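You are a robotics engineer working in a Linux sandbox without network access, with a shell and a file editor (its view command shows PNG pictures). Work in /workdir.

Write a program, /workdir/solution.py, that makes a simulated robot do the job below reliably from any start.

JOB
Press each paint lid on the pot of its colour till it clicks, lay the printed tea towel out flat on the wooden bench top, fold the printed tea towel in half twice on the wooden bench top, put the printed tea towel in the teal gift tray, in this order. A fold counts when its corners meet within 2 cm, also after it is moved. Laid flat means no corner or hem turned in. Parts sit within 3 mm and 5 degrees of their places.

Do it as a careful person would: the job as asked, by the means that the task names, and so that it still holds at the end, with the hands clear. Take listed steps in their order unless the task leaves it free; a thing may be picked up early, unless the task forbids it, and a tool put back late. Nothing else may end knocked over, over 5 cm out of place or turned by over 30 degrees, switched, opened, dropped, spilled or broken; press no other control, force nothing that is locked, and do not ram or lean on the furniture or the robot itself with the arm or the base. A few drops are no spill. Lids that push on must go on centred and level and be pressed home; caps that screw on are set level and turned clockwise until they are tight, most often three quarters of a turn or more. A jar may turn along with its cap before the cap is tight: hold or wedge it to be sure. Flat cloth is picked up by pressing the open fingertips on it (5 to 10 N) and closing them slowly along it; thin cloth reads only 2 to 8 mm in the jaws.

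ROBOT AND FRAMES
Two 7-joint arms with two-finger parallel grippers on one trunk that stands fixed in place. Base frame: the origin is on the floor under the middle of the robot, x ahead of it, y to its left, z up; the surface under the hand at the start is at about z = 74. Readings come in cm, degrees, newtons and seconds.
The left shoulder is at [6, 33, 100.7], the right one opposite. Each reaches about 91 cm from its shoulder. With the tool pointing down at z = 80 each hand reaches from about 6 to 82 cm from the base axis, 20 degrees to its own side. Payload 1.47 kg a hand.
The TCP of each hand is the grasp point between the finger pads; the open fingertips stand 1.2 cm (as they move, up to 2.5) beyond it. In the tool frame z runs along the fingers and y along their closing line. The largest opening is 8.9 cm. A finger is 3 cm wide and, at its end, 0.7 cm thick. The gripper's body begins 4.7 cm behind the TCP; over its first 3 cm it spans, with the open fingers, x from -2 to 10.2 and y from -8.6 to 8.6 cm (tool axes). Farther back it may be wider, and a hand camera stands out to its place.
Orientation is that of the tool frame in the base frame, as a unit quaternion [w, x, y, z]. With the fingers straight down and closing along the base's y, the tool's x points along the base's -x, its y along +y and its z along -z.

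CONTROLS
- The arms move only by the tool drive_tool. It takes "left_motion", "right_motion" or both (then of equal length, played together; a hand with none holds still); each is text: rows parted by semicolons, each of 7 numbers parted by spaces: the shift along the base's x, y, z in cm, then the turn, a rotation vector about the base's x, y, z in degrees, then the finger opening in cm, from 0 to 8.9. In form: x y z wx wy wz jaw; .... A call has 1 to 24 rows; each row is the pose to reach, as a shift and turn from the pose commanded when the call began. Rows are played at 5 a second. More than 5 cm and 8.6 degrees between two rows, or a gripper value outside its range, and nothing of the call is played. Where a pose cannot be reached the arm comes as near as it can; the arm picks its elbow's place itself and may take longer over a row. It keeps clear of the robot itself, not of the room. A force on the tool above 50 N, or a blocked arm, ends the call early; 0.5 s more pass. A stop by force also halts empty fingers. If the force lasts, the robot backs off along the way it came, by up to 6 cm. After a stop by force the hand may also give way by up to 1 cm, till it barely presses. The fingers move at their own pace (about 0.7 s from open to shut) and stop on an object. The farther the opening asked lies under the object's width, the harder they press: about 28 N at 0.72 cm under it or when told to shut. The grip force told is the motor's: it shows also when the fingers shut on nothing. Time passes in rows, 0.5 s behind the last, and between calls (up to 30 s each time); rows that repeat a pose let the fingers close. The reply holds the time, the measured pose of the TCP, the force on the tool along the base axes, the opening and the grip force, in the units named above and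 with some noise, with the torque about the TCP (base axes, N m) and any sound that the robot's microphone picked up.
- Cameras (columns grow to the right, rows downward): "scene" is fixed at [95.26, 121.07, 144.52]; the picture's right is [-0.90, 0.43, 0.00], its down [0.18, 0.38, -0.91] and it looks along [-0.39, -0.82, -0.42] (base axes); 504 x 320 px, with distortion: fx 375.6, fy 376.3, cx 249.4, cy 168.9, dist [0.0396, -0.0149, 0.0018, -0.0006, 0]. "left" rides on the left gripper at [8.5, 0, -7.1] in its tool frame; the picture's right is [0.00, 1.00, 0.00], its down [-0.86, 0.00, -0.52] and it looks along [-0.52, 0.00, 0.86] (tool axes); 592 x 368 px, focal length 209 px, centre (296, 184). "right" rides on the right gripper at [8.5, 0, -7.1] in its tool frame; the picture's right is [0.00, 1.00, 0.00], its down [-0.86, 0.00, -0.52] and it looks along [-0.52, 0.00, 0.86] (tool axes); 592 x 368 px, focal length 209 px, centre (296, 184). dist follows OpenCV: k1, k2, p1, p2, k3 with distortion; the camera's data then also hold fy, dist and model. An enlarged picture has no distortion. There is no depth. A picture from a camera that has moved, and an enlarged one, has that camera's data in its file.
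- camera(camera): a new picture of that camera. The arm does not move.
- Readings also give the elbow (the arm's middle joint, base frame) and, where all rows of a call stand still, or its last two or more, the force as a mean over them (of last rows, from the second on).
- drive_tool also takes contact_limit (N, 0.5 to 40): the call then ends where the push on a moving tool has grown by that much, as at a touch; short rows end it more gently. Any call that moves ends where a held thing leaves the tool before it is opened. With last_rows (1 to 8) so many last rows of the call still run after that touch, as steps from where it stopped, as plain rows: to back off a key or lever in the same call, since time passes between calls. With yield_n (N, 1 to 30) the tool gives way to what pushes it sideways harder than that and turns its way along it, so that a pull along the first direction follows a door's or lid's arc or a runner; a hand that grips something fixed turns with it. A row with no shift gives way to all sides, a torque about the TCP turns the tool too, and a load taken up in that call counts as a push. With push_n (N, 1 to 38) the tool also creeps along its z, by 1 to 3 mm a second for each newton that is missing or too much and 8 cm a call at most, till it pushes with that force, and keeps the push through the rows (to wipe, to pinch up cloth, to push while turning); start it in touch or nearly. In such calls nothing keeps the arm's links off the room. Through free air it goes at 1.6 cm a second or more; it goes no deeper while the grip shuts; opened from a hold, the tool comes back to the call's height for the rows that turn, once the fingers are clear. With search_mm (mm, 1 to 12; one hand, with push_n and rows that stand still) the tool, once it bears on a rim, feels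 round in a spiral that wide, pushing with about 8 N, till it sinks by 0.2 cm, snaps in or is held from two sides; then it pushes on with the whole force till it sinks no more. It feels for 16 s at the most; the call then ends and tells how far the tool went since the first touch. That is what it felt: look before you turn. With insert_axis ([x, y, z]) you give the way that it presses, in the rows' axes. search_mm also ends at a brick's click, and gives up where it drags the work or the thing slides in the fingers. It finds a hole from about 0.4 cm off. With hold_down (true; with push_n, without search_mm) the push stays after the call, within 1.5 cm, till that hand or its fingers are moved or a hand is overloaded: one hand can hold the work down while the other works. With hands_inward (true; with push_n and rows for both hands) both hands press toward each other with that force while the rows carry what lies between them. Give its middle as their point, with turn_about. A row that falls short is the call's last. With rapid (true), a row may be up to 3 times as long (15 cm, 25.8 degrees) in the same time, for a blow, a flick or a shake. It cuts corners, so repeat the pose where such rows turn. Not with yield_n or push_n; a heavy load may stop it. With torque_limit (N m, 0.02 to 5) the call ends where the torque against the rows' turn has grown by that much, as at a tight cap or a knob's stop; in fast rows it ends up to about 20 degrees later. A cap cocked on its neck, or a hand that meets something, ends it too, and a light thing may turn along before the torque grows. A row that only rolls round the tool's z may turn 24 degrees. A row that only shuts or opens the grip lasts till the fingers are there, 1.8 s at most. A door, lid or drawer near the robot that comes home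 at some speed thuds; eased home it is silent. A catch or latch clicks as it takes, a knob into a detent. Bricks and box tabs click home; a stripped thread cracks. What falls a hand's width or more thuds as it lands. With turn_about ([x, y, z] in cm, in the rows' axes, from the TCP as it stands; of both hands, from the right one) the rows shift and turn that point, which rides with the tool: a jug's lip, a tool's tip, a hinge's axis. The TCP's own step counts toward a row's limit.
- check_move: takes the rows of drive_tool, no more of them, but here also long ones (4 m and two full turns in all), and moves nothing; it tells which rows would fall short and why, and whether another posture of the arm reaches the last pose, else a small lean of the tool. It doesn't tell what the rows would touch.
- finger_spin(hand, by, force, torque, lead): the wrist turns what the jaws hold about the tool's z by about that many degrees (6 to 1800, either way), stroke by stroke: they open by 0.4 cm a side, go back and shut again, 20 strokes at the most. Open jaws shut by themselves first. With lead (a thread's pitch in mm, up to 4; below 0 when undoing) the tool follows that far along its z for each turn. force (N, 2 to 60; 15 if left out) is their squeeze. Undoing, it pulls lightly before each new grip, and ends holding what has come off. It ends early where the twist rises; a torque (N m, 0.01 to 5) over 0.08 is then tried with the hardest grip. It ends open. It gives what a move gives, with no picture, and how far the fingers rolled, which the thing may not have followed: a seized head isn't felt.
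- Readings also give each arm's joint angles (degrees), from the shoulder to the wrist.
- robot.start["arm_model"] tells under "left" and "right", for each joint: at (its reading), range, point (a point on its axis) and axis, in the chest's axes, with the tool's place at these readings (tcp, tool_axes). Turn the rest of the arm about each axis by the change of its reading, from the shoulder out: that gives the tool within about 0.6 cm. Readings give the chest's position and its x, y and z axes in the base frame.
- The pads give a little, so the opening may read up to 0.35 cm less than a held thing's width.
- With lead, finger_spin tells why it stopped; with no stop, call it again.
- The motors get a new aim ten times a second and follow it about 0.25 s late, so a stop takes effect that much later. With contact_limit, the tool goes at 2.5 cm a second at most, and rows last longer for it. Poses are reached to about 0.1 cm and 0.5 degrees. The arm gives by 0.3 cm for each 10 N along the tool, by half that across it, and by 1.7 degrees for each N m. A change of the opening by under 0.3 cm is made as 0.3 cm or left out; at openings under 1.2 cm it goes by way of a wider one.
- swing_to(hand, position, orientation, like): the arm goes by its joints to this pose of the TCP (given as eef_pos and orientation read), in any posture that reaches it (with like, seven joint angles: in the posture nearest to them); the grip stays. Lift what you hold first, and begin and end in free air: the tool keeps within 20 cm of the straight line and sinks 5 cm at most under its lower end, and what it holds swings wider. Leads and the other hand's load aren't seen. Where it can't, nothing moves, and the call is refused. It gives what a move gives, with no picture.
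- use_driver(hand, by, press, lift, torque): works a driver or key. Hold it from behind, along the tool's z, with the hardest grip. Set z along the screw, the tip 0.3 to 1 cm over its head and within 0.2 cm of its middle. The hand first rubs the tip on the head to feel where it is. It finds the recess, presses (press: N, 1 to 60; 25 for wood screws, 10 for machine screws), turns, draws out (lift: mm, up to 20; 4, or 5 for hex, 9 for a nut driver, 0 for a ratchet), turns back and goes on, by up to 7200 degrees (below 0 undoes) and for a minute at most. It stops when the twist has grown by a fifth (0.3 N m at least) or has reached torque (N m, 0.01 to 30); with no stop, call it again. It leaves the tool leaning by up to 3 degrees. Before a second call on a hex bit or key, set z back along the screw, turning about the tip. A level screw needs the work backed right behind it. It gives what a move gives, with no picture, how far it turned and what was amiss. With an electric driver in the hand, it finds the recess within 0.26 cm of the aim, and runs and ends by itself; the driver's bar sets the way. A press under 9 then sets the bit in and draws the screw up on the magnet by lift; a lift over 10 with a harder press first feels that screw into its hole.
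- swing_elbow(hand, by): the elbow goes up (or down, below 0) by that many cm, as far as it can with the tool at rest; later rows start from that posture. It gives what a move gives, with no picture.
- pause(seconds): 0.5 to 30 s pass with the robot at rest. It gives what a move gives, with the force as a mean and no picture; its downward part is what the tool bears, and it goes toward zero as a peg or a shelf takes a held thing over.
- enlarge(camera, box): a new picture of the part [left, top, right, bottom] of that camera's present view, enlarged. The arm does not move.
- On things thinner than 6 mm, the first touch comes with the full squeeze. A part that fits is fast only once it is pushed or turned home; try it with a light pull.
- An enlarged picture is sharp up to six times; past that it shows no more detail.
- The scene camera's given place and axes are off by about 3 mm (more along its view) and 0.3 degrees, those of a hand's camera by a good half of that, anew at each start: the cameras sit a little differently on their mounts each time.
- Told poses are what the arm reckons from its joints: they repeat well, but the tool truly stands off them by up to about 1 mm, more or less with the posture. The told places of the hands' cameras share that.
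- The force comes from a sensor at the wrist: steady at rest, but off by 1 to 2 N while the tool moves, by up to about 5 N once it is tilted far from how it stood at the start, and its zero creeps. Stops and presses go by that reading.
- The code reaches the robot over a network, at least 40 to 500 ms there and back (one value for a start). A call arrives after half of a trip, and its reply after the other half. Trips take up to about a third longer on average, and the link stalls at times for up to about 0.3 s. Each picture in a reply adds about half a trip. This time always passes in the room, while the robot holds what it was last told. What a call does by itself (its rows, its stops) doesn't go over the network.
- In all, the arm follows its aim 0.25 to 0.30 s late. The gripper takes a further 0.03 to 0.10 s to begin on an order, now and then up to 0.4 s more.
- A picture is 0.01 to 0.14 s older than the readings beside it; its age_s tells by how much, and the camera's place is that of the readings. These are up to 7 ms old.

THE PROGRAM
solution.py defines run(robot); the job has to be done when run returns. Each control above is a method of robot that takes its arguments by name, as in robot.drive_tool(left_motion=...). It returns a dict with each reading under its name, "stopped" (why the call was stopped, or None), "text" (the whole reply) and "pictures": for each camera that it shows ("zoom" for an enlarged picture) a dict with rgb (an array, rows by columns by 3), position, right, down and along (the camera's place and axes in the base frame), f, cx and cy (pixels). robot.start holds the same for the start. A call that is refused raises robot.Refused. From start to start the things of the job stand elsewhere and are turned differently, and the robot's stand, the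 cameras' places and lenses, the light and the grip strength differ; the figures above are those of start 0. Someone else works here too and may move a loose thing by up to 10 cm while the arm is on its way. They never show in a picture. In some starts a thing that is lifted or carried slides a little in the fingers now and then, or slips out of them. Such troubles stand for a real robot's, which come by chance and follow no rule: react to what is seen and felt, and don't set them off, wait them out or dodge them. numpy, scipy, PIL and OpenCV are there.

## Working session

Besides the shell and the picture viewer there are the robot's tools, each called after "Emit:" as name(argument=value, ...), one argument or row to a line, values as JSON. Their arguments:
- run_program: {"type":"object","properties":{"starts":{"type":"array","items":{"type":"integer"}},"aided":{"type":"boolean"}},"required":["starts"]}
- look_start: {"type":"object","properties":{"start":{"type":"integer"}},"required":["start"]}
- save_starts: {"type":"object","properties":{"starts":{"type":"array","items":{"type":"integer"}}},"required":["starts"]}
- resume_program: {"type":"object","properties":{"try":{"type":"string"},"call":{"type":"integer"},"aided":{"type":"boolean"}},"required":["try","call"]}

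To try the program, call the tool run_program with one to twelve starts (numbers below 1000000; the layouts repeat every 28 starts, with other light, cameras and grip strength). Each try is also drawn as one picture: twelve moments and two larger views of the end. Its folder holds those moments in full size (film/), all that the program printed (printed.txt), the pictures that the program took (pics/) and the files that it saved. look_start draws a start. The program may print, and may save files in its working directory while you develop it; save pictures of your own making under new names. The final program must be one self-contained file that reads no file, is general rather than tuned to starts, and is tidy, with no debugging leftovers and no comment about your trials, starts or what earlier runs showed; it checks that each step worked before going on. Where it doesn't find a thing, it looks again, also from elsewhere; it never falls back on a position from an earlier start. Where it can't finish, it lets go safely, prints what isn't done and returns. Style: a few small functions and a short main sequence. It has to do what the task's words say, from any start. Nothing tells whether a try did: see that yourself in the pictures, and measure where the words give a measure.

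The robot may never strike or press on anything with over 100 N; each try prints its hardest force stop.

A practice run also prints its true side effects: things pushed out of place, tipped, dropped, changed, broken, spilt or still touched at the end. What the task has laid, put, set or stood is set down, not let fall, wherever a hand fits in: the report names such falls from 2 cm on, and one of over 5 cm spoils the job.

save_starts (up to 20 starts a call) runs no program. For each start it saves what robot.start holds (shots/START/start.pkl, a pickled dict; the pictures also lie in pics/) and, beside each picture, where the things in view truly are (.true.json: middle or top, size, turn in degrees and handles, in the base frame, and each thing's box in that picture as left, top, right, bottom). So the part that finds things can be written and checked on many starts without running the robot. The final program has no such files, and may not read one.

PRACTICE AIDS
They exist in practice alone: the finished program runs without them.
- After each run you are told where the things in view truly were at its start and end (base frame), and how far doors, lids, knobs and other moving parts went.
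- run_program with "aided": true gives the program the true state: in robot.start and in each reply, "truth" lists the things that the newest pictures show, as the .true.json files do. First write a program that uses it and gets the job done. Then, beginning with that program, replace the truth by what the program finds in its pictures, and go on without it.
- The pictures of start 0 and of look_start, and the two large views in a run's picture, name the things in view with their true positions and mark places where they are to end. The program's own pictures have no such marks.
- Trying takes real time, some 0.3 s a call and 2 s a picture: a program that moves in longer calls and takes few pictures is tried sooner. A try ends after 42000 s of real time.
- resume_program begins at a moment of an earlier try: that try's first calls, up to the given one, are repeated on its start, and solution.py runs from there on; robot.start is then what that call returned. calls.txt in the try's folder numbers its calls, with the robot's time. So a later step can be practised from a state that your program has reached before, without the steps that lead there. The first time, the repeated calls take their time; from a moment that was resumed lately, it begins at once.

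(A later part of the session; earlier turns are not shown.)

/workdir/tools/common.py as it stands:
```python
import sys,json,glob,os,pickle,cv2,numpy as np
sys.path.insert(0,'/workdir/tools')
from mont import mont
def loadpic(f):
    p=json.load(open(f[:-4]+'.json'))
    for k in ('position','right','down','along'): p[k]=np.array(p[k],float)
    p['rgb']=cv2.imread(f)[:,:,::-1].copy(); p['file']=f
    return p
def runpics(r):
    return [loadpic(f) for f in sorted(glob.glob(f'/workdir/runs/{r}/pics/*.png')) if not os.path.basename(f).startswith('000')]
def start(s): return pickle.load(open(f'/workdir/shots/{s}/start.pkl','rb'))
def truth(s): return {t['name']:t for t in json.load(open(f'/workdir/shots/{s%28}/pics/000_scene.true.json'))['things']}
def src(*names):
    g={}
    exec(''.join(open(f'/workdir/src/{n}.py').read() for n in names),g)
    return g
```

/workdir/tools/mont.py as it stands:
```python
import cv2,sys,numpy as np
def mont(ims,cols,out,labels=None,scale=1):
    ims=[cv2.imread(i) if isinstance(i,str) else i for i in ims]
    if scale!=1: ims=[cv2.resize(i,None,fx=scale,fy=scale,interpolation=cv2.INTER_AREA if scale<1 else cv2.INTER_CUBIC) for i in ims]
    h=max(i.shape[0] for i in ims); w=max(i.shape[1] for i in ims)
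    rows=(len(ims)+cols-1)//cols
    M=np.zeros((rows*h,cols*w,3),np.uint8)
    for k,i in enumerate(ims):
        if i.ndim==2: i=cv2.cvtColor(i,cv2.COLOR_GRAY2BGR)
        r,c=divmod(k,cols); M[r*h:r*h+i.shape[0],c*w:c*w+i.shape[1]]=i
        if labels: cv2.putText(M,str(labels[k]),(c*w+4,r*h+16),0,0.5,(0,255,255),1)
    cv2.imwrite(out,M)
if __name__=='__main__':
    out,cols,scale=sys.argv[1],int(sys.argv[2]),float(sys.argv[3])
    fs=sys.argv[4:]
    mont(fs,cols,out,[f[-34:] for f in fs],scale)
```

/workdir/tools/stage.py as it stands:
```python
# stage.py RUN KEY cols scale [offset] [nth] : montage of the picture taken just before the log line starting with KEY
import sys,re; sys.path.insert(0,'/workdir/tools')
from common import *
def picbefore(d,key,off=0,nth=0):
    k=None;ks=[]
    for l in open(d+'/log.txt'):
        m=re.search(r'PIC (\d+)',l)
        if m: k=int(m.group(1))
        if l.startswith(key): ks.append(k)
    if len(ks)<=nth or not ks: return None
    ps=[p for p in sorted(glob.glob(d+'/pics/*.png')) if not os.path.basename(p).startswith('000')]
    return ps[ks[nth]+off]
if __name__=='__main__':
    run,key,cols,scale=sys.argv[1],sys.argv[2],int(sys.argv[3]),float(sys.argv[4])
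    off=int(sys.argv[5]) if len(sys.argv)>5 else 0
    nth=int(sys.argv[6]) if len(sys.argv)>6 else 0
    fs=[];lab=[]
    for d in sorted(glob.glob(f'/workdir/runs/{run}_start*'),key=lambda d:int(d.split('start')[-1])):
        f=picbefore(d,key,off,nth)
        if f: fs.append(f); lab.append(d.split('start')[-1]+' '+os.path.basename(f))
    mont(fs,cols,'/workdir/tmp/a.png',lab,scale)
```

```bash
cd /workdir; cat tools/zm.py | head -40; cat tools/im.py | head -30; grep -n -B12 "SETBACK" runs/037_start328/log.txt | cut -c1-330 | tail -16
```

```text
# zm.py RUN starts KEY:off:nth,... scale : rows = starts
import sys; sys.path.insert(0,'/workdir/tools')
from stage import *
run,starts,keys,scale=sys.argv[1:5]
ims=[];lab=[]
for s in starts.split(','):
    for k in keys.split(','):
        a=k.split(':'); f=picbefore(f'/workdir/runs/{run}_start{s}',a[0],*map(int,a[1:]))
        im=cv2.imread(f) if f else np.zeros((368,592,3),np.uint8)
        im=cv2.resize(im,(592,368))
        if len(sys.argv)>5:
            l,t,r,b=map(int,sys.argv[5].split(',')); im=im[t:b,l:r]
        ims.append(im); lab.append(s+' '+k)
mont(ims,len(keys.split(',')),'/workdir/tmp/a.png',lab,float(scale))
# im.py cols scale RUN_startS:callnum,callnum[@l,t,r,b] ... -> tmp/a.png
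import sys,glob; sys.path.insert(0,'/workdir/tools')
from common import *
ims=[];lab=[]
for a in sys.argv[3:]:
    a,*box=a.split('@'); d,ns=a.split(':')
    for n in ns.split(','):
        f=glob.glob(f'/workdir/runs/{d}/pics/{int(n):03d}_*.png')[0]
        im=cv2.imread(f)
        if box:
            l,t,r,b=map(int,box[0].split(',')); im=im[t:b,l:r]
        ims.append(im); lab.append(d[4:]+':'+n)
h=max(i.shape[0] for i in ims); w=max(i.shape[1] for i in ims)
ims=[cv2.resize(i,(w,h)) for i in ims]
mont(ims,int(sys.argv[1]),'/workdir/tmp/a.png',lab,float(sys.argv[2]))
173-Z_shut 0.75
174-SHUT [53.76, 5.81, 74.3] TW (57.1 -26.6 1.4) (54.2 7.8 1.8) (53.8 7.5 2.7) (56.0 -26.8 1.8) xy 34.6 xyz 34.6 open 0.49 top 2.7
175-#119 [2028] t=214.5  l n=9 [52.89, 0.16, 79.7, 138.42, -0.48, -0.31] F[-0.8, 0.0, -0.5] w0.33 j7=22 | r n=9 [34.45, -0.7, 79.7, 178.74, -0.47, -1.03] F[0.9, 0.6, 0.7] w0.33 j7=52 |   
176-#120 [2031] PIC 34 left [[57.0, -26.6, 75.4], [51.4, 1.6, 81.3], [51.7, 1.2, 82.3], [56.0, -26.9, 75.7]] 0.4 82.3
177-BEHIND 0.0
178-#121 [2034] PIC 35 left [166, 130, 426, 292] [[57.0, -26.6, 75.4], [51.4, 1.7, 81.3], [51.7, 1.2, 82.3], [56.0, -26.9, 75.7]] 0.4 82.3
179-#122 [2037] PIC 36 right [166, 130, 426, 292] [[57.0, -26.6, 75.4], [51.4, 1.7, 81.3], [51.7, 1.2, 82.3], [56.0, -26.9, 75.7]] 0.4 82.3
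180-Z_edge 0.33 0.33
181-HELD True 0.33 0.33 [52.89, 0.16, 79.7] [34.45, -0.7, 79.7] TW (57.0 -26.6 1.4) (51.4 1.7 7.3) (51.7 1.2 8.3) (56.0 -26.9 1.7) xy 29.0 xyz 29.5 open 0.4 top 8.3
182-#123 [2091] t=219.7  l n=19 [54.46, -4.12, 80.97, 245.41, 0.01, 0.41] F[-0.4, 0.2, 0.0] w0.33 j7=121 | r n=19 [35.78, -4.22, 81.0, 182.52, -0.12, 0.11] F[0.7, 0.7, 0.7] w0.33 j7=41 |   
183-#124 [2094] PIC 37 left [[60.7, -10.8, 75.4], [53.4, -6.2, 82.6], [54.0, -5.3, 83.5], [59.8, -11.1, 75.7]] 0.28 83.5
184-#125 [2098] PIC 38 right [[60.7, -10.8, 75.4], [53.4, -6.2, 82.6], [54.0, -5.3, 83.6], [59.8, -11.1, 75.7]] 0.28 83.6
185:SETBACK the towel is not to be seen ['finish', 'fold_across', 'turn_over', 'ends_below', 'ends', 'corner', 'points']
```

```bash
cd /workdir; python tools/im.py 2 1.0 037_start328:124,125 037_start340:$(grep -B2 SETBACK runs/037_start340/log.txt | head -2 | cut -d' ' -f1 | tr -d '#' | paste -sd,)
```

```text
Traceback (most recent call last):
  File "/workdir/tools/im.py", line 8, in <module>
    f=glob.glob(f'/workdir/runs/{d}/pics/{int(n):03d}_*.png')[0]
      ~~~~~~~~~~~~~~~~~~~~~~~~~~~~~~~~~~~~~~~~~~~~~~~~~~~~~~~^^^
IndexError: list index out of range
```

View /workdir/tmp/a.png

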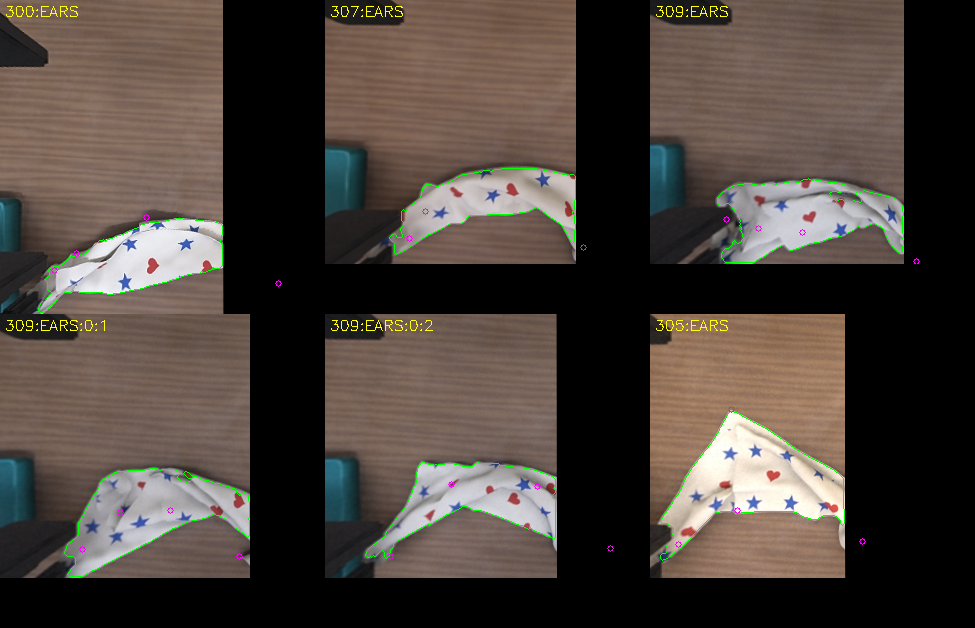

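```bash
cd /workdir; ls runs/037_start328/pics | tail -8; python tools/zm.py 037 328,337,340,349 "SETBACK:1,SETBACK:0" 0.85 || cat tools/stage.py
```

```text
148_zoom.json
148_zoom.png
149_zoom.json
149_zoom.png
151_left.json
151_left.png
152_right.json
152_right.png
# stage.py RUN KEY cols scale [offset] [nth] : montage of the picture taken just before the log line starting with KEY
import sys,re; sys.path.insert(0,'/workdir/tools')
from common import *
def picbefore(d,key,off=0,nth=0):
    k=None;ks=[]
    for l in open(d+'/log.txt'):
        m=re.search(r'PIC (\d+)',l)
        if m: k=int(m.group(1))
        if l.startswith(key): ks.append(k)
    if len(ks)<=nth or not ks: return None
    ps=[p for p in sorted(glob.glob(d+'/pics/*.png')) if not os.path.basename(p).startswith('000')]
    return ps[ks[nth]+off]
if __name__=='__main__':
    run,key,cols,scale=sys.argv[1],sys.argv[2],int(sys.argv[3]),float(sys.argv[4])
    off=int(sys.argv[5]) if len(sys.argv)>5 else 0
    nth=int(sys.argv[6]) if len(sys.argv)>6 else 0
    fs=[];lab=[]
    for d in sorted(glob.glob(f'/workdir/runs/{run}_start*'),key=lambda d:int(d.split('start')[-1])):
        f=picbefore(d,key,off,nth)
        if f: fs.append(f); lab.append(d.split('start')[-1]+' '+os.path.basename(f))
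    mont(fs,cols,'/workdir/tmp/a.png',lab,scale)Traceback (most recent call last):
  File "/workdir/tools/zm.py", line 8, in <module>
    a=k.split(':'); f=picbefore(f'/workdir/runs/{run}_start{s}',a[0],*map(int,a[1:]))
                      ~~~~~~~~~^^^^^^^^^^^^^^^^^^^^^^^^^^^^^^^^^^^^^^^^^^^^^^^^^^^^^^
  File "/workdir/tools/stage.py", line 12, in picbefore
    return ps[ks[nth]+off]
           ~~^^^^^^^^^^^^^
IndexError: list index out of range
```

View /workdir/tmp/a.png

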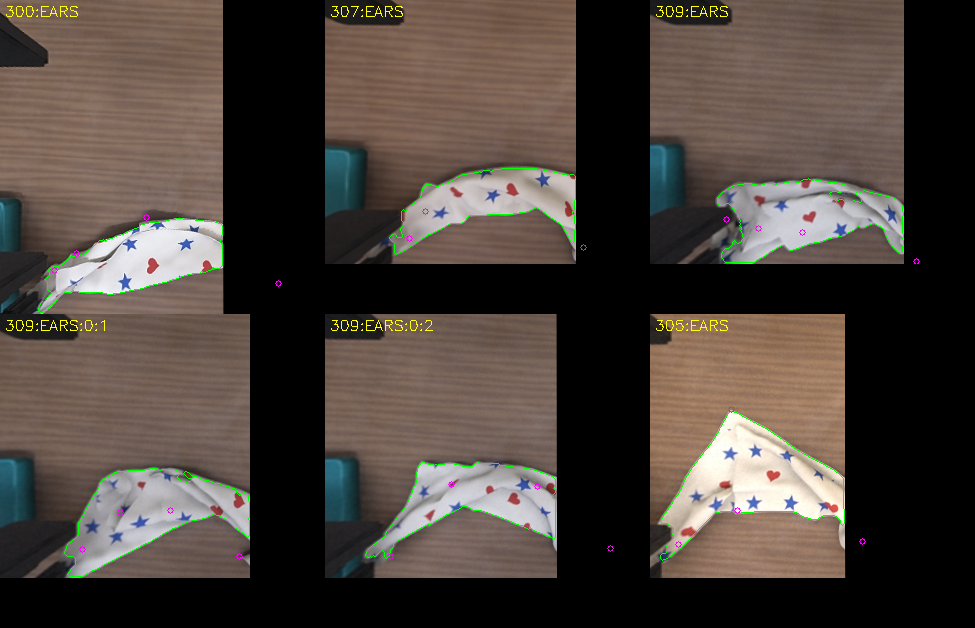

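```bash
cd /workdir; python tools/zm.py 037 328,337,340 "SETBACK:-1,SETBACK:0" 0.85 && echo ok
```

```text
ok
```

View /workdir/tmp/a.png

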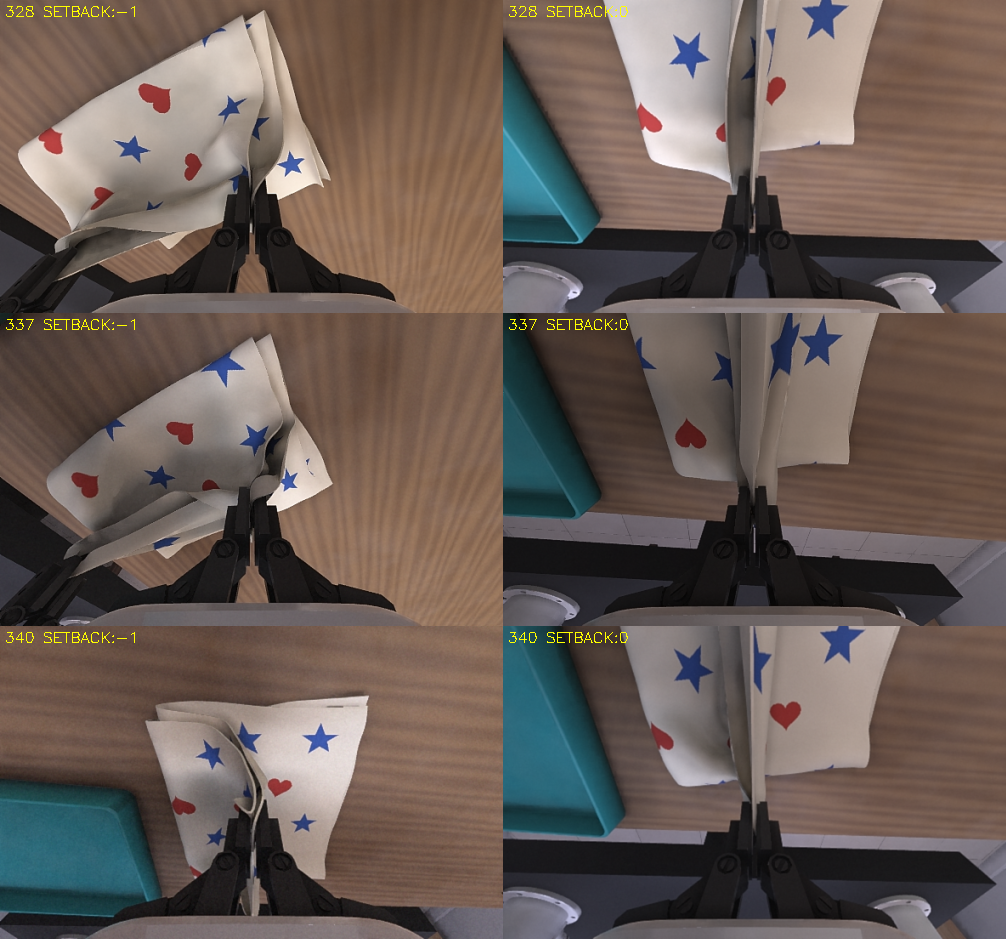

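```bash
cd /workdir; cat tools/common.py; cat tools/mv.py; cat tools/err.py | head -40
```

```text
import sys,json,glob,os,pickle,cv2,numpy as np
sys.path.insert(0,'/workdir/tools')
from mont import mont
def loadpic(f):
    p=json.load(open(f[:-4]+'.json'))
    for k in ('position','right','down','along'): p[k]=np.array(p[k],float)
    p['rgb']=cv2.imread(f)[:,:,::-1].copy(); p['file']=f
    return p
def runpics(r):
    return [loadpic(f) for f in sorted(glob.glob(f'/workdir/runs/{r}/pics/*.png')) if not os.path.basename(f).startswith('000')]
def start(s): return pickle.load(open(f'/workdir/shots/{s}/start.pkl','rb'))
def truth(s): return {t['name']:t for t in json.load(open(f'/workdir/shots/{s%28}/pics/000_scene.true.json'))['things']}
def src(*names):
    g={}
    exec(''.join(open(f'/workdir/src/{n}.py').read() for n in names),g)
    return g
# mv.py RUN start:KEY[:off[:nth]],... cols scale [z] [x0 y0 x1 y1]: plan views with masks, corners, truth
import sys; sys.path.insert(0,'/workdir/tools')
from stage import *
G=src('base','geom','dev','clothsee')
def edge_of(d):
    for l in open(d+'/log.txt'):
        if l.startswith('BENCH'): return float(l.split()[3])
    return 22.3
def truth_of(f):
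    d=os.path.dirname(os.path.dirname(f))
    ps=[p for p in sorted(glob.glob(d+'/pics/*.png')) if not os.path.basename(p).startswith('000')]
    t=d+'/truth%03d.json'%ps.index(f)
    return {x['name']:x for x in json.load(open(t))} if os.path.exists(t) else {}
def draw(f,z=74.2,area=((12,-55),(100,45)),edge=None,cell=0.2):
    d=os.path.dirname(os.path.dirname(f))
    pic=loadpic(f); S=G['Scene'](pic,z,((max(area[0][0],edge or edge_of(d)),area[0][1]),area[1]),cell)
    im=np.uint8(S.rgb[:,:,::-1]).copy()
    P=lambda xy:tuple(int(round(v)) for v in ((np.array(xy[:2])-S.low)/S.cell)[::-1])
    cs,_=cv2.findContours(np.uint8(S.cloth),cv2.RETR_LIST,cv2.CHAIN_APPROX_NONE); cv2.drawContours(im,cs,-1,(0,255,0),1)
    try:
        for c in S.corners(1):
            col=(0,0,255) if c.flaw<.25 else (0,160,255)
            cv2.line(im,P(c.xy),P(c.xy+c.long*6),col,1); cv2.line(im,P(c.xy),P(c.xy+c.short*3),col,1)
    except Exception as e: print(e)
    for c in truth_of(f).get('printed tea towel',{}).get('own_corners',[]): cv2.circle(im,P(c),3,(255,0,255),1)
    return im[::-1,::-1].copy()
if __name__=='__main__':
    run,keys,cols,scale=sys.argv[1:5]
    z=float(sys.argv[5]) if len(sys.argv)>5 else 74.2
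    area=((12,-55),(100,45)) if len(sys.argv)<7 else np.array(list(map(float,sys.argv[6:10]))).reshape(2,2)
    ims=[];lab=[]
    for k in keys.split(','):
        a=k.split(':'); d=f'/workdir/runs/{run}_start{a[0]}' if run!='-' else glob.glob(f'/workdir/runs/{a[0]}_*')[0]
        f=picbefore(d,a[1],*map(int,a[2:]))
        if f: ims.append(draw(f,z,area)); lab.append(k)
    mont(ims,int(cols),'/workdir/tmp/a.png',lab,float(scale))
# err.py RUN starts KEYS : corners relative to their mean, in own order
import sys,re,numpy as np
for s in sys.argv[2].split(','):
    print('==',s)
    for l in open(f'/workdir/runs/{sys.argv[1]}_start{s}/log.txt'):
        if re.match(sys.argv[3],l) and 'TW (' in l:
            c=np.array([list(map(float,t.split())) for t in re.findall(r'\(([-\d. ]+)\)',l.split('TW')[1])])
            d=np.linalg.norm(c[:,None]-c,axis=-1)
            head=' '.join(l.split('TW')[0].split()[:3])[:22] if 'HELD' in l or 'RIDGE' in l else l.split()[0]
            if d.max()<12:
                r=c-np.r_[c[:,:2].mean(0),c[:,2].min()]
                print('%-22s'%head,' '.join('(%4.1f %4.1f %3.1f)'%tuple(p) for p in r),'xy %.1f 3d %.1f'%(np.linalg.norm((c[:,None]-c)[...,:2],axis=-1).max(),d.max()))
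            elif d[0,3]<12 or d[1,2]<12:
                print('%-22s'%head,'0-3 (%4.1f %4.1f %4.1f) y%.0f  1-2 (%4.1f %4.1f %4.1f) y%.0f'%(*(c[0]-c[3]),c[0,1],*(c[1]-c[2]),c[1,1]))
```

```bash
cd /workdir; python tools/err.py 037 332,335,343,356,360,363,328,337,349 "FOLDED|SHUT|HELD|TAILS|DOWN|LOOSE|LAID|HUNG|END "
```

```text
== 332
DOWN                   0-3 (-2.4  0.2  1.4) y6  1-2 (-2.4  0.3  2.5) y-28
LOOSE                  0-3 (-0.4  0.4 -0.2) y6  1-2 ( 0.3 -0.1  0.1) y-28
LAID                   0-3 (-0.4  0.4 -0.2) y6  1-2 ( 0.3 -0.1  0.1) y-28
FOLDED                 0-3 (-0.4  0.4 -0.2) y6  1-2 ( 0.3 -0.1  0.1) y-28
SHUT                   0-3 (-0.4  1.5  0.4) y7  1-2 ( 0.2 -0.1  0.1) y-28
HELD True 0.28         0-3 (-1.3  0.6  0.3) y-0  1-2 ( 0.2 -0.1  0.2) y-28
TAILS                  (-3.4  0.8 8.1) ( 3.4 -1.2 0.2) ( 3.2 -1.2 0.0) (-3.3  1.6 7.9) xy 7.3 3d 10.6
DOWN                   (-1.1 -0.3 2.5) ( 1.4 -0.0 0.1) ( 1.2  0.1 0.0) (-1.4  0.3 2.2) xy 2.8 3d 3.5
LOOSE                  ( 0.3 -0.4 1.0) ( 0.6  0.2 0.2) ( 0.3  0.3 0.0) (-1.2 -0.2 0.8) xy 1.8 3d 1.9
LAID                   ( 0.4 -0.4 0.7) ( 0.5  0.4 0.2) ( 0.3  0.5 0.0) (-1.1 -0.7 0.5) xy 1.9 3d 2.0
FOLDED                 ( 0.4 -0.4 0.7) ( 0.5  0.4 0.2) ( 0.3  0.5 0.0) (-1.1 -0.7 0.5) xy 1.9 3d 2.0
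SHUT                   ( 0.4 -0.6 0.5) ( 0.5  0.2 0.1) ( 0.2  0.5 0.0) (-1.1 -0.2 0.6) xy 1.7 3d 1.8
HELD True 0.21         ( 0.3 -0.8 0.5) ( 0.4  0.0 0.2) ( 0.1  0.5 0.0) (-0.9  0.3 0.9) xy 1.6 3d 1.7
== 335
DOWN                   0-3 ( 2.5  0.0  0.4) y-30  1-2 ( 2.1  1.2 -0.6) y5
LOOSE                  0-3 ( 0.7 -0.1 -0.5) y-30  1-2 ( 0.1  0.2 -0.1) y5
LAID                   0-3 ( 0.7 -0.1 -0.5) y-30  1-2 ( 0.1  0.2 -0.1) y5
FOLDED                 0-3 ( 0.7 -0.1 -0.5) y-30  1-2 ( 0.1  0.2 -0.1) y5
SHUT                   0-3 ( 0.8 -0.2 -0.5) y-30  1-2 (-0.3  0.4 -1.2) y5
HELD True 0.24         0-3 ( 0.8 -0.1 -0.4) y-30  1-2 (-0.3  0.5 -1.4) y-2
TAILS                  0-3 ( 0.8 -0.1 -0.4) y-10  1-2 (-0.5 -0.9 -1.4) y-6
DOWN                   ( 1.8  0.1 0.0) (-1.2 -0.7 1.5) (-1.4  0.4 2.9) ( 0.8  0.1 0.6) xy 3.2 3d 4.3
LOOSE                  ( 0.9  0.2 0.0) (-1.5 -1.0 0.8) ( 0.4  0.5 0.8) ( 0.3  0.3 0.5) xy 2.7 3d 2.8
LAID                   ( 0.8  0.2 0.0) (-1.5 -1.0 0.2) ( 0.4  0.6 0.4) ( 0.3  0.2 0.3) xy 2.6 3d 2.6
FOLDED                 ( 0.8  0.2 0.0) (-1.5 -1.0 0.2) ( 0.4  0.6 0.4) ( 0.3  0.2 0.3) xy 2.6 3d 2.6
SHUT                   ( 0.6 -0.3 0.0) (-0.9 -0.8 0.2) ( 0.3  0.8 0.3) ( 0.1  0.3 0.2) xy 2.0 3d 2.0
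HELD True 0.41         ( 0.5 -0.6 0.0) (-0.9 -0.2 0.5) ( 0.2  0.6 0.6) ( 0.0  0.3 0.4) xy 1.5 3d 1.5
HUNG                   ( 0.7  0.1 0.0) ( 0.3 -0.4 4.8) (-0.4  0.5 3.1) (-0.4 -0.2 3.3) xy 1.2 3d 4.8
DOWN                   ( 0.8  0.4 0.0) (-0.4 -0.3 0.4) ( 0.3  0.1 0.2) (-0.6 -0.2 0.0) xy 1.5 3d 1.5
LOOSE                  ( 0.7  0.4 0.0) (-0.4 -0.3 0.5) ( 0.3  0.1 0.3) (-0.7 -0.1 0.1) xy 1.5 3d 1.5
LAID                   ( 0.7  0.4 0.0) (-0.4 -0.3 0.5) ( 0.3  0.1 0.3) (-0.7 -0.1 0.1) xy 1.5 3d 1.5
END                    ( 0.7  0.4 0.0) (-0.4 -0.3 0.5) ( 0.3  0.1 0.3) (-0.7 -0.1 0.1) xy 1.5 3d 1.5
== 343
DOWN                   0-3 ( 2.8  1.0 -0.9) y-44  1-2 ( 2.2  0.5  0.8) y-11
LOOSE                  0-3 ( 1.5  0.3 -2.4) y-44  1-2 ( 0.7 -0.2 -0.4) y-11
LAID                   0-3 ( 1.5  0.3 -2.4) y-44  1-2 ( 0.7 -0.2 -0.4) y-11
FOLDED                 0-3 ( 1.5  0.3 -2.4) y-44  1-2 ( 0.7 -0.2 -0.4) y-11
SHUT                   0-3 ( 1.6  0.2 -2.4) y-44  1-2 ( 0.2  0.0 -1.0) y-12
HELD True 0.25         0-3 ( 1.4  0.0 -2.3) y-44  1-2 ( 0.0  0.1 -0.9) y-18
TAILS                  0-3 ( 1.4  0.0 -2.3) y-21  1-2 (-0.3 -0.4 -0.8) y-19
DOWN                   ( 1.9  0.0 0.0) (-1.4 -0.5 3.2) (-1.6  0.3 4.0) ( 1.0  0.0 1.5) xy 3.5 3d 5.3
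LOOSE                  ( 0.4  0.5 0.0) (-1.3 -1.0 0.5) ( 0.7  0.0 0.7) ( 0.1  0.5 0.6) xy 2.3 3d 2.3
LAID                   ( 0.2  0.3 0.0) (-1.0 -0.7 0.6) ( 0.8 -0.1 0.2) ( 0.0  0.4 0.3) xy 1.9 3d 1.9
FOLDED                 ( 0.2  0.3 0.0) (-1.0 -0.7 0.6) ( 0.8 -0.1 0.2) ( 0.0  0.4 0.3) xy 1.9 3d 1.9
SHUT                   ( 0.1  0.2 0.0) (-0.1 -0.3 1.2) ( 0.1 -0.4 1.3) (-0.1  0.5 0.3) xy 0.9 3d 1.4
HELD False 0.32        ( 0.0  0.4 0.0) (-0.1 -0.4 1.1) ( 0.2 -0.5 1.4) (-0.1  0.5 0.4) xy 1.0 3d 1.7
SHUT                   ( 0.3  0.1 0.0) (-0.3  0.2 2.6) ( 0.2 -0.4 0.7) (-0.3  0.1 1.7) xy 0.8 3d 2.7
HELD True 0.51         ( 0.8  0.7 0.0) (-0.5 -0.0 2.2) ( 0.1 -0.5 0.4) (-0.4 -0.1 1.3) xy 1.5 3d 2.6
HUNG                   0-3 (10.2 -10.7 -23.1) y-8  1-2 ( 0.9  0.4  1.7) y3
DOWN                   0-3 (28.5 -8.9 -2.6) y-5  1-2 ( 0.9  0.4  1.8) y4
LOOSE                  0-3 (29.1 -6.3 -1.6) y-5  1-2 (-0.1  0.3  1.5) y0
LAID                   0-3 (29.1 -6.3 -1.6) y-5  1-2 (-0.1  0.3  1.5) y0
END                    0-3 (29.1 -6.3 -1.6) y-5  1-2 (-0.1  0.3  1.5) y0
== 356
DOWN                   0-3 ( 2.6  0.5  0.6) y-26  1-2 ( 2.7  0.7  0.7) y8
LOOSE                  0-3 ( 1.0  0.4 -0.5) y-26  1-2 ( 0.3  0.2  0.0) y8
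LAID                   0-3 ( 1.0  0.4 -0.5) y-26  1-2 ( 0.3  0.2  0.0) y8
FOLDED                 0-3 ( 1.0  0.4 -0.5) y-26  1-2 ( 0.3  0.2  0.0) y8
SHUT                   0-3 ( 1.1  0.3 -0.5) y-26  1-2 ( 0.4  0.2 -0.6) y8
HELD True 0.32         0-3 ( 1.0  0.3 -0.4) y-26  1-2 ( 0.0  0.2 -0.6) y2
TAILS                  ( 3.9 -2.2 0.0) (-3.6  2.1 7.6) (-3.3  2.6 8.2) ( 2.9 -2.6 0.5) xy 8.7 3d 11.9
DOWN                   ( 1.8  0.2 0.0) (-1.2 -0.3 1.7) (-1.2  0.4 2.2) ( 0.6 -0.2 0.7) xy 3.0 3d 3.7
LOOSE                  ( 0.8  0.7 0.0) (-1.1 -0.5 0.0) ( 0.0 -0.6 0.0) ( 0.2  0.3 0.0) xy 2.2 3d 2.2
LAID                   ( 0.5  0.8 0.0) (-0.8 -0.4 0.5) ( 0.4 -0.5 0.5) (-0.0  0.2 0.3) xy 1.7 3d 1.8
FOLDED                 ( 0.5  0.8 0.0) (-0.8 -0.4 0.5) ( 0.4 -0.5 0.5) (-0.0  0.2 0.3) xy 1.7 3d 1.8
SHUT                   ( 0.2  0.7 0.0) (-0.1 -0.6 2.0) (-0.1 -0.2 2.1) (-0.1  0.2 0.9) xy 1.2 3d 2.4
HELD True 0.32         ( 2.8 -4.6 0.0) (-0.9  1.3 6.1) (-0.9  1.5 6.2) (-0.9  2.0 5.1) xy 7.6 3d 9.5
HUNG                   0-3 ( 8.6 -9.8 -21.3) y12  1-2 (-0.1  0.1 -0.1) y22
DOWN                   0-3 (27.1 -8.4 -0.9) y14  1-2 ( 0.0  0.1 -0.1) y22
LOOSE                  0-3 (27.4 -6.3 -0.3) y14  1-2 ( 0.2  1.0  0.5) y20
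LAID                   0-3 (27.4 -6.3 -0.3) y14  1-2 ( 0.2  1.0  0.5) y20
END                    0-3 (27.4 -6.3 -0.3) y14  1-2 ( 0.2  1.0  0.5) y20
== 360
DOWN                   0-3 ( 2.9  0.6 -1.2) y6  1-2 ( 2.8 -0.8 -0.9) y-28
LOOSE                  0-3 ( 1.3 -0.3 -0.4) y6  1-2 ( 1.1 -0.6 -1.6) y-28
LAID                   0-3 ( 1.3 -0.3 -0.4) y6  1-2 ( 1.1 -0.6 -1.6) y-28
FOLDED                 0-3 ( 1.3 -0.3 -0.4) y6  1-2 ( 1.1 -0.6 -1.6) y-28
SHUT                   0-3 ( 0.0  0.3 -0.8) y5  1-2 ( 0.8 -0.5 -1.6) y-28
HELD True 0.51         0-3 ( 0.1  0.3 -0.9) y-1  1-2 ( 0.8 -0.5 -1.6) y-28
TAILS                  0-3 (-0.1  0.4 -0.9) y-2  1-2 ( 0.8 -0.4 -1.6) y-13
DOWN                   (-0.3  2.5 1.3) ( 0.3 -2.5 0.0) ( 0.3 -2.1 1.1) (-0.2  2.1 2.1) xy 5.0 3d 5.2
LOOSE                  (-0.2  1.8 2.3) (-0.0 -0.8 0.0) ( 0.1 -0.5 0.7) ( 0.2 -0.3 2.0) xy 2.6 3d 3.5
LAID                   ( 0.0  1.1 1.8) (-0.2 -0.4 0.0) (-0.1 -0.1 0.4) ( 0.2 -0.4 1.5) xy 1.5 3d 2.4
FOLDED                 ( 0.0  1.1 1.8) (-0.2 -0.4 0.0) (-0.1 -0.1 0.4) ( 0.2 -0.4 1.5) xy 1.5 3d 2.4
SHUT                   ( 0.1  1.1 1.7) (-0.2 -0.5 0.0) (-0.1 -0.2 0.4) ( 0.2 -0.3 1.6) xy 1.6 3d 2.4
HELD True 0.21         ( 0.2  0.9 1.6) (-0.3 -0.6 0.0) (-0.1 -0.3 0.5) ( 0.3 -0.1 1.7) xy 1.6 3d 2.2
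HUNG                   ( 1.2  1.3 8.3) (-3.9 -3.8 0.0) ( 1.3  1.4 5.9) ( 1.5  1.2 7.6) xy 7.4 3d 11.0
DOWN                   (-2.1  1.2 1.4) ( 2.6 -3.3 1.1) ( 0.1  1.2 0.0) (-0.8  1.0 1.2) xy 6.5 3d 6.5
LOOSE                  (-2.2  1.3 1.3) ( 2.7 -3.2 0.6) ( 0.2  1.1 0.0) (-0.6  0.9 1.0) xy 6.7 3d 6.7
LAID                   (-2.2  1.3 1.3) ( 2.7 -3.2 0.6) ( 0.2  1.1 0.0) (-0.6  0.9 1.0) xy 6.7 3d 6.7
END                    (-2.2  1.3 1.3) ( 2.7 -3.2 0.6) ( 0.2  1.1 0.0) (-0.6  0.9 1.0) xy 6.7 3d 6.7
== 363
DOWN                   0-3 ( 1.7  0.9  1.0) y-30  1-2 ( 2.2  0.6  0.6) y5
LOOSE                  0-3 ( 0.5  0.4 -0.3) y-29  1-2 ( 0.7  0.5 -0.5) y6
LAID                   0-3 ( 0.5  0.4 -0.3) y-29  1-2 ( 0.7  0.5 -0.5) y6
FOLDED                 0-3 ( 0.5  0.4 -0.3) y-29  1-2 ( 0.7  0.5 -0.5) y6
SHUT                   0-3 ( 0.6  0.3 -0.3) y-29  1-2 ( 0.4 -0.1 -0.2) y5
HELD True 0.27         0-3 ( 0.5  0.3 -0.2) y-29  1-2 ( 0.0  0.1 -0.3) y-1
TAILS                  ( 4.0 -1.6 0.0) (-3.9  1.7 7.3) (-3.6  2.0 7.5) ( 3.5 -2.0 0.3) xy 8.6 3d 11.3
DOWN                   ( 1.4  0.1 0.0) (-1.1 -0.2 2.2) (-1.1  0.3 2.3) ( 0.8 -0.1 0.6) xy 2.5 3d 3.4
LOOSE                  ( 1.0  0.7 0.6) (-1.0 -0.4 2.0) (-0.6 -0.5 0.0) ( 0.7  0.4 0.7) xy 2.2 3d 2.6
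LAID                   ( 0.7  0.4 0.0) (-1.3 -0.8 0.5) ( 0.2  0.0 0.0) ( 0.5  0.3 0.1) xy 2.3 3d 2.4
FOLDED                 ( 0.7  0.4 0.0) (-1.3 -0.8 0.5) ( 0.2  0.0 0.0) ( 0.5  0.3 0.1) xy 2.3 3d 2.4
SHUT                   ( 0.4  0.1 0.0) (-0.7 -0.4 0.7) ( 0.0  0.0 0.1) ( 0.2  0.2 0.1) xy 1.2 3d 1.4
HELD True 0.27         ( 0.3 -0.2 0.0) (-0.4 -0.1 0.6) (-0.0  0.1 0.1) ( 0.2  0.3 0.0) xy 0.7 3d 0.9
HUNG                   (-0.1 -1.4 0.0) ( 1.8  1.9 6.1) (-0.6  1.5 4.9) (-1.2 -2.0 0.6) xy 4.9 3d 7.4
DOWN                   ( 0.8 -0.9 0.1) (-1.2  1.2 0.3) ( 0.8  1.6 0.0) (-0.3 -1.9 0.4) xy 3.7 3d 3.7
LOOSE                  ( 0.7 -0.9 0.1) (-1.1  1.2 0.4) ( 0.8  1.6 0.0) (-0.4 -1.9 0.4) xy 3.7 3d 3.7
LAID                   ( 0.7 -0.9 0.1) (-1.1  1.2 0.4) ( 0.8  1.6 0.0) (-0.4 -1.9 0.4) xy 3.7 3d 3.7
END                    ( 0.7 -0.9 0.1) (-1.1  1.2 0.4) ( 0.8  1.6 0.0) (-0.4 -1.9 0.4) xy 3.7 3d 3.7
== 328
DOWN                   0-3 ( 2.4  0.3  0.7) y-27  1-2 ( 2.8  0.6  0.5) y8
LOOSE                  0-3 ( 0.9  0.2 -0.3) y-27  1-2 ( 0.1  0.3 -0.1) y8
LAID                   0-3 ( 0.9  0.2 -0.3) y-27  1-2 ( 0.1  0.3 -0.1) y8
FOLDED                 0-3 ( 0.9  0.2 -0.3) y-27  1-2 ( 0.1  0.3 -0.1) y8
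SHUT                   0-3 ( 1.1  0.2 -0.4) y-27  1-2 ( 0.4  0.3 -0.9) y8
HELD True 0.33         0-3 ( 1.0  0.3 -0.3) y-27  1-2 (-0.3  0.5 -1.0) y2
== 337
DOWN                   0-3 ( 3.9 -0.7 -3.8) y-29  1-2 ( 2.3  1.5  0.6) y5
LOOSE                  0-3 ( 1.0 -0.2 -0.5) y-29  1-2 ( 0.5  0.7 -0.2) y5
LAID                   0-3 ( 1.0 -0.2 -0.5) y-29  1-2 ( 0.5  0.7 -0.2) y5
FOLDED                 0-3 ( 1.0 -0.2 -0.5) y-29  1-2 ( 0.5  0.7 -0.2) y5
SHUT                   0-3 ( 1.1 -0.1 -0.5) y-28  1-2 ( 0.1  0.6  0.2) y4
HELD True 0.28         0-3 ( 1.0 -0.1 -0.5) y-28  1-2 (-0.6  0.6  0.2) y-2
== 349
DOWN                   0-3 ( 4.1 -0.9 -0.2) y-19  1-2 ( 1.9  0.2 -0.6) y16
LOOSE                  0-3 ( 2.3 -0.6 -1.5) y-19  1-2 ( 1.0  0.0  0.4) y16
LAID                   0-3 ( 2.3 -0.6 -1.5) y-19  1-2 ( 1.0  0.0  0.4) y16
FOLDED                 0-3 ( 2.3 -0.6 -1.5) y-19  1-2 ( 1.0  0.0  0.4) y16
SHUT                   0-3 ( 2.4 -0.7 -1.4) y-19  1-2 ( 0.1  0.1  0.0) y15
HELD True 0.32         0-3 ( 2.5 -0.6 -1.5) y-19  1-2 (-0.1  0.2  0.1) y9
```

```bash
cd /workdir; python tools/zm.py 037 332,335,343,356,363 "DOWN:-1:1,LOOSE:-1:1,LAID:-1:1,FOLDED:0:1" 0.62 && echo ok
```

```text
ok
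```

View /workdir/tmp/a.png

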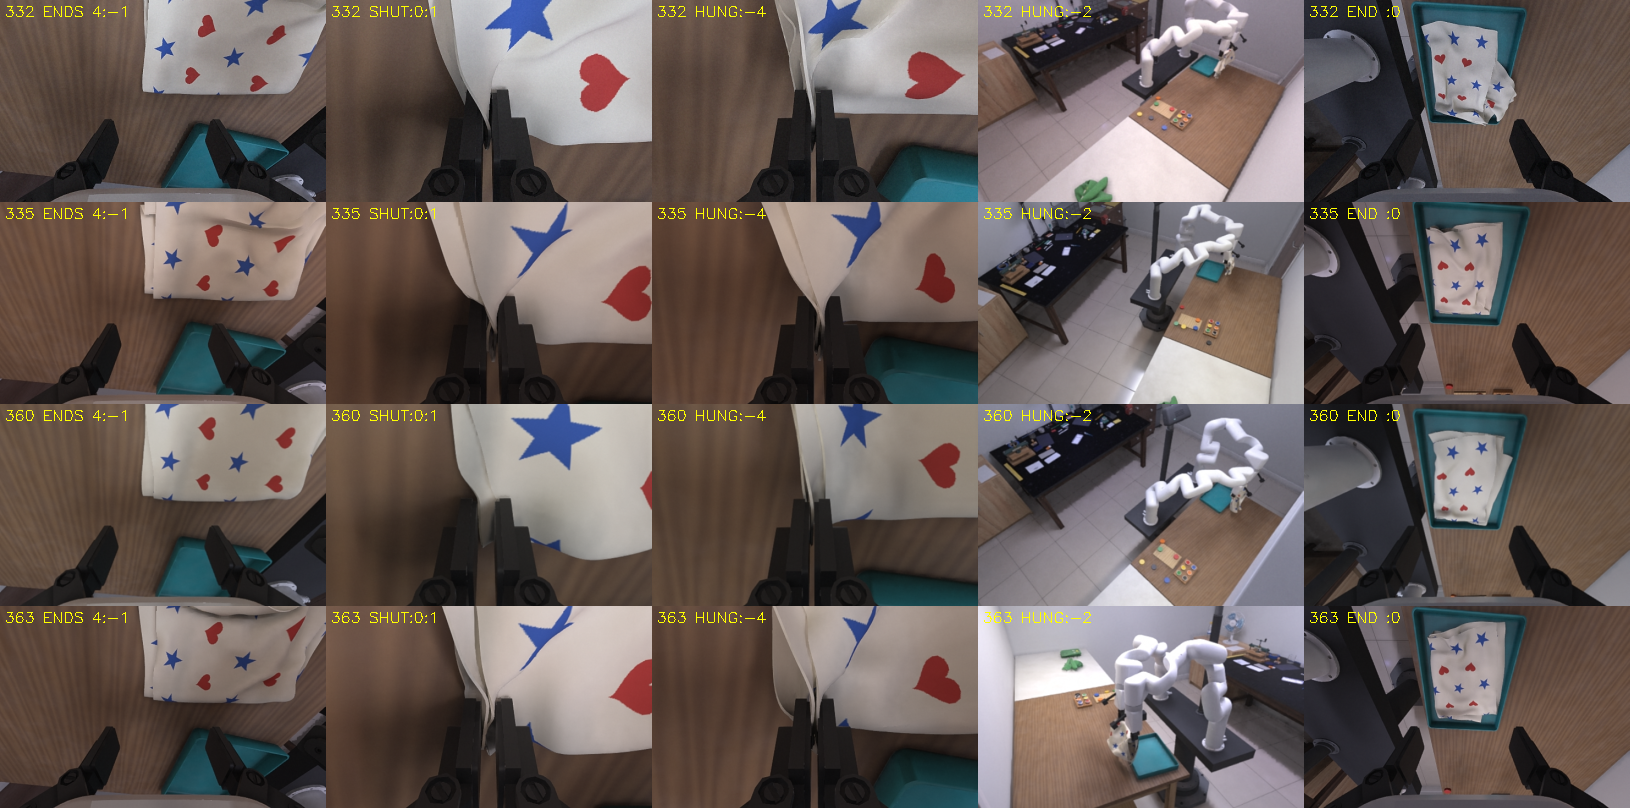

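```bash
cd /workdir; python tools/zm.py 037 332,335,360,363 "ENDS 4:-1,SHUT:0:1,HUNG:-4,HUNG:-2,END :0" 0.55 && echo ok
```

```text
ok
```

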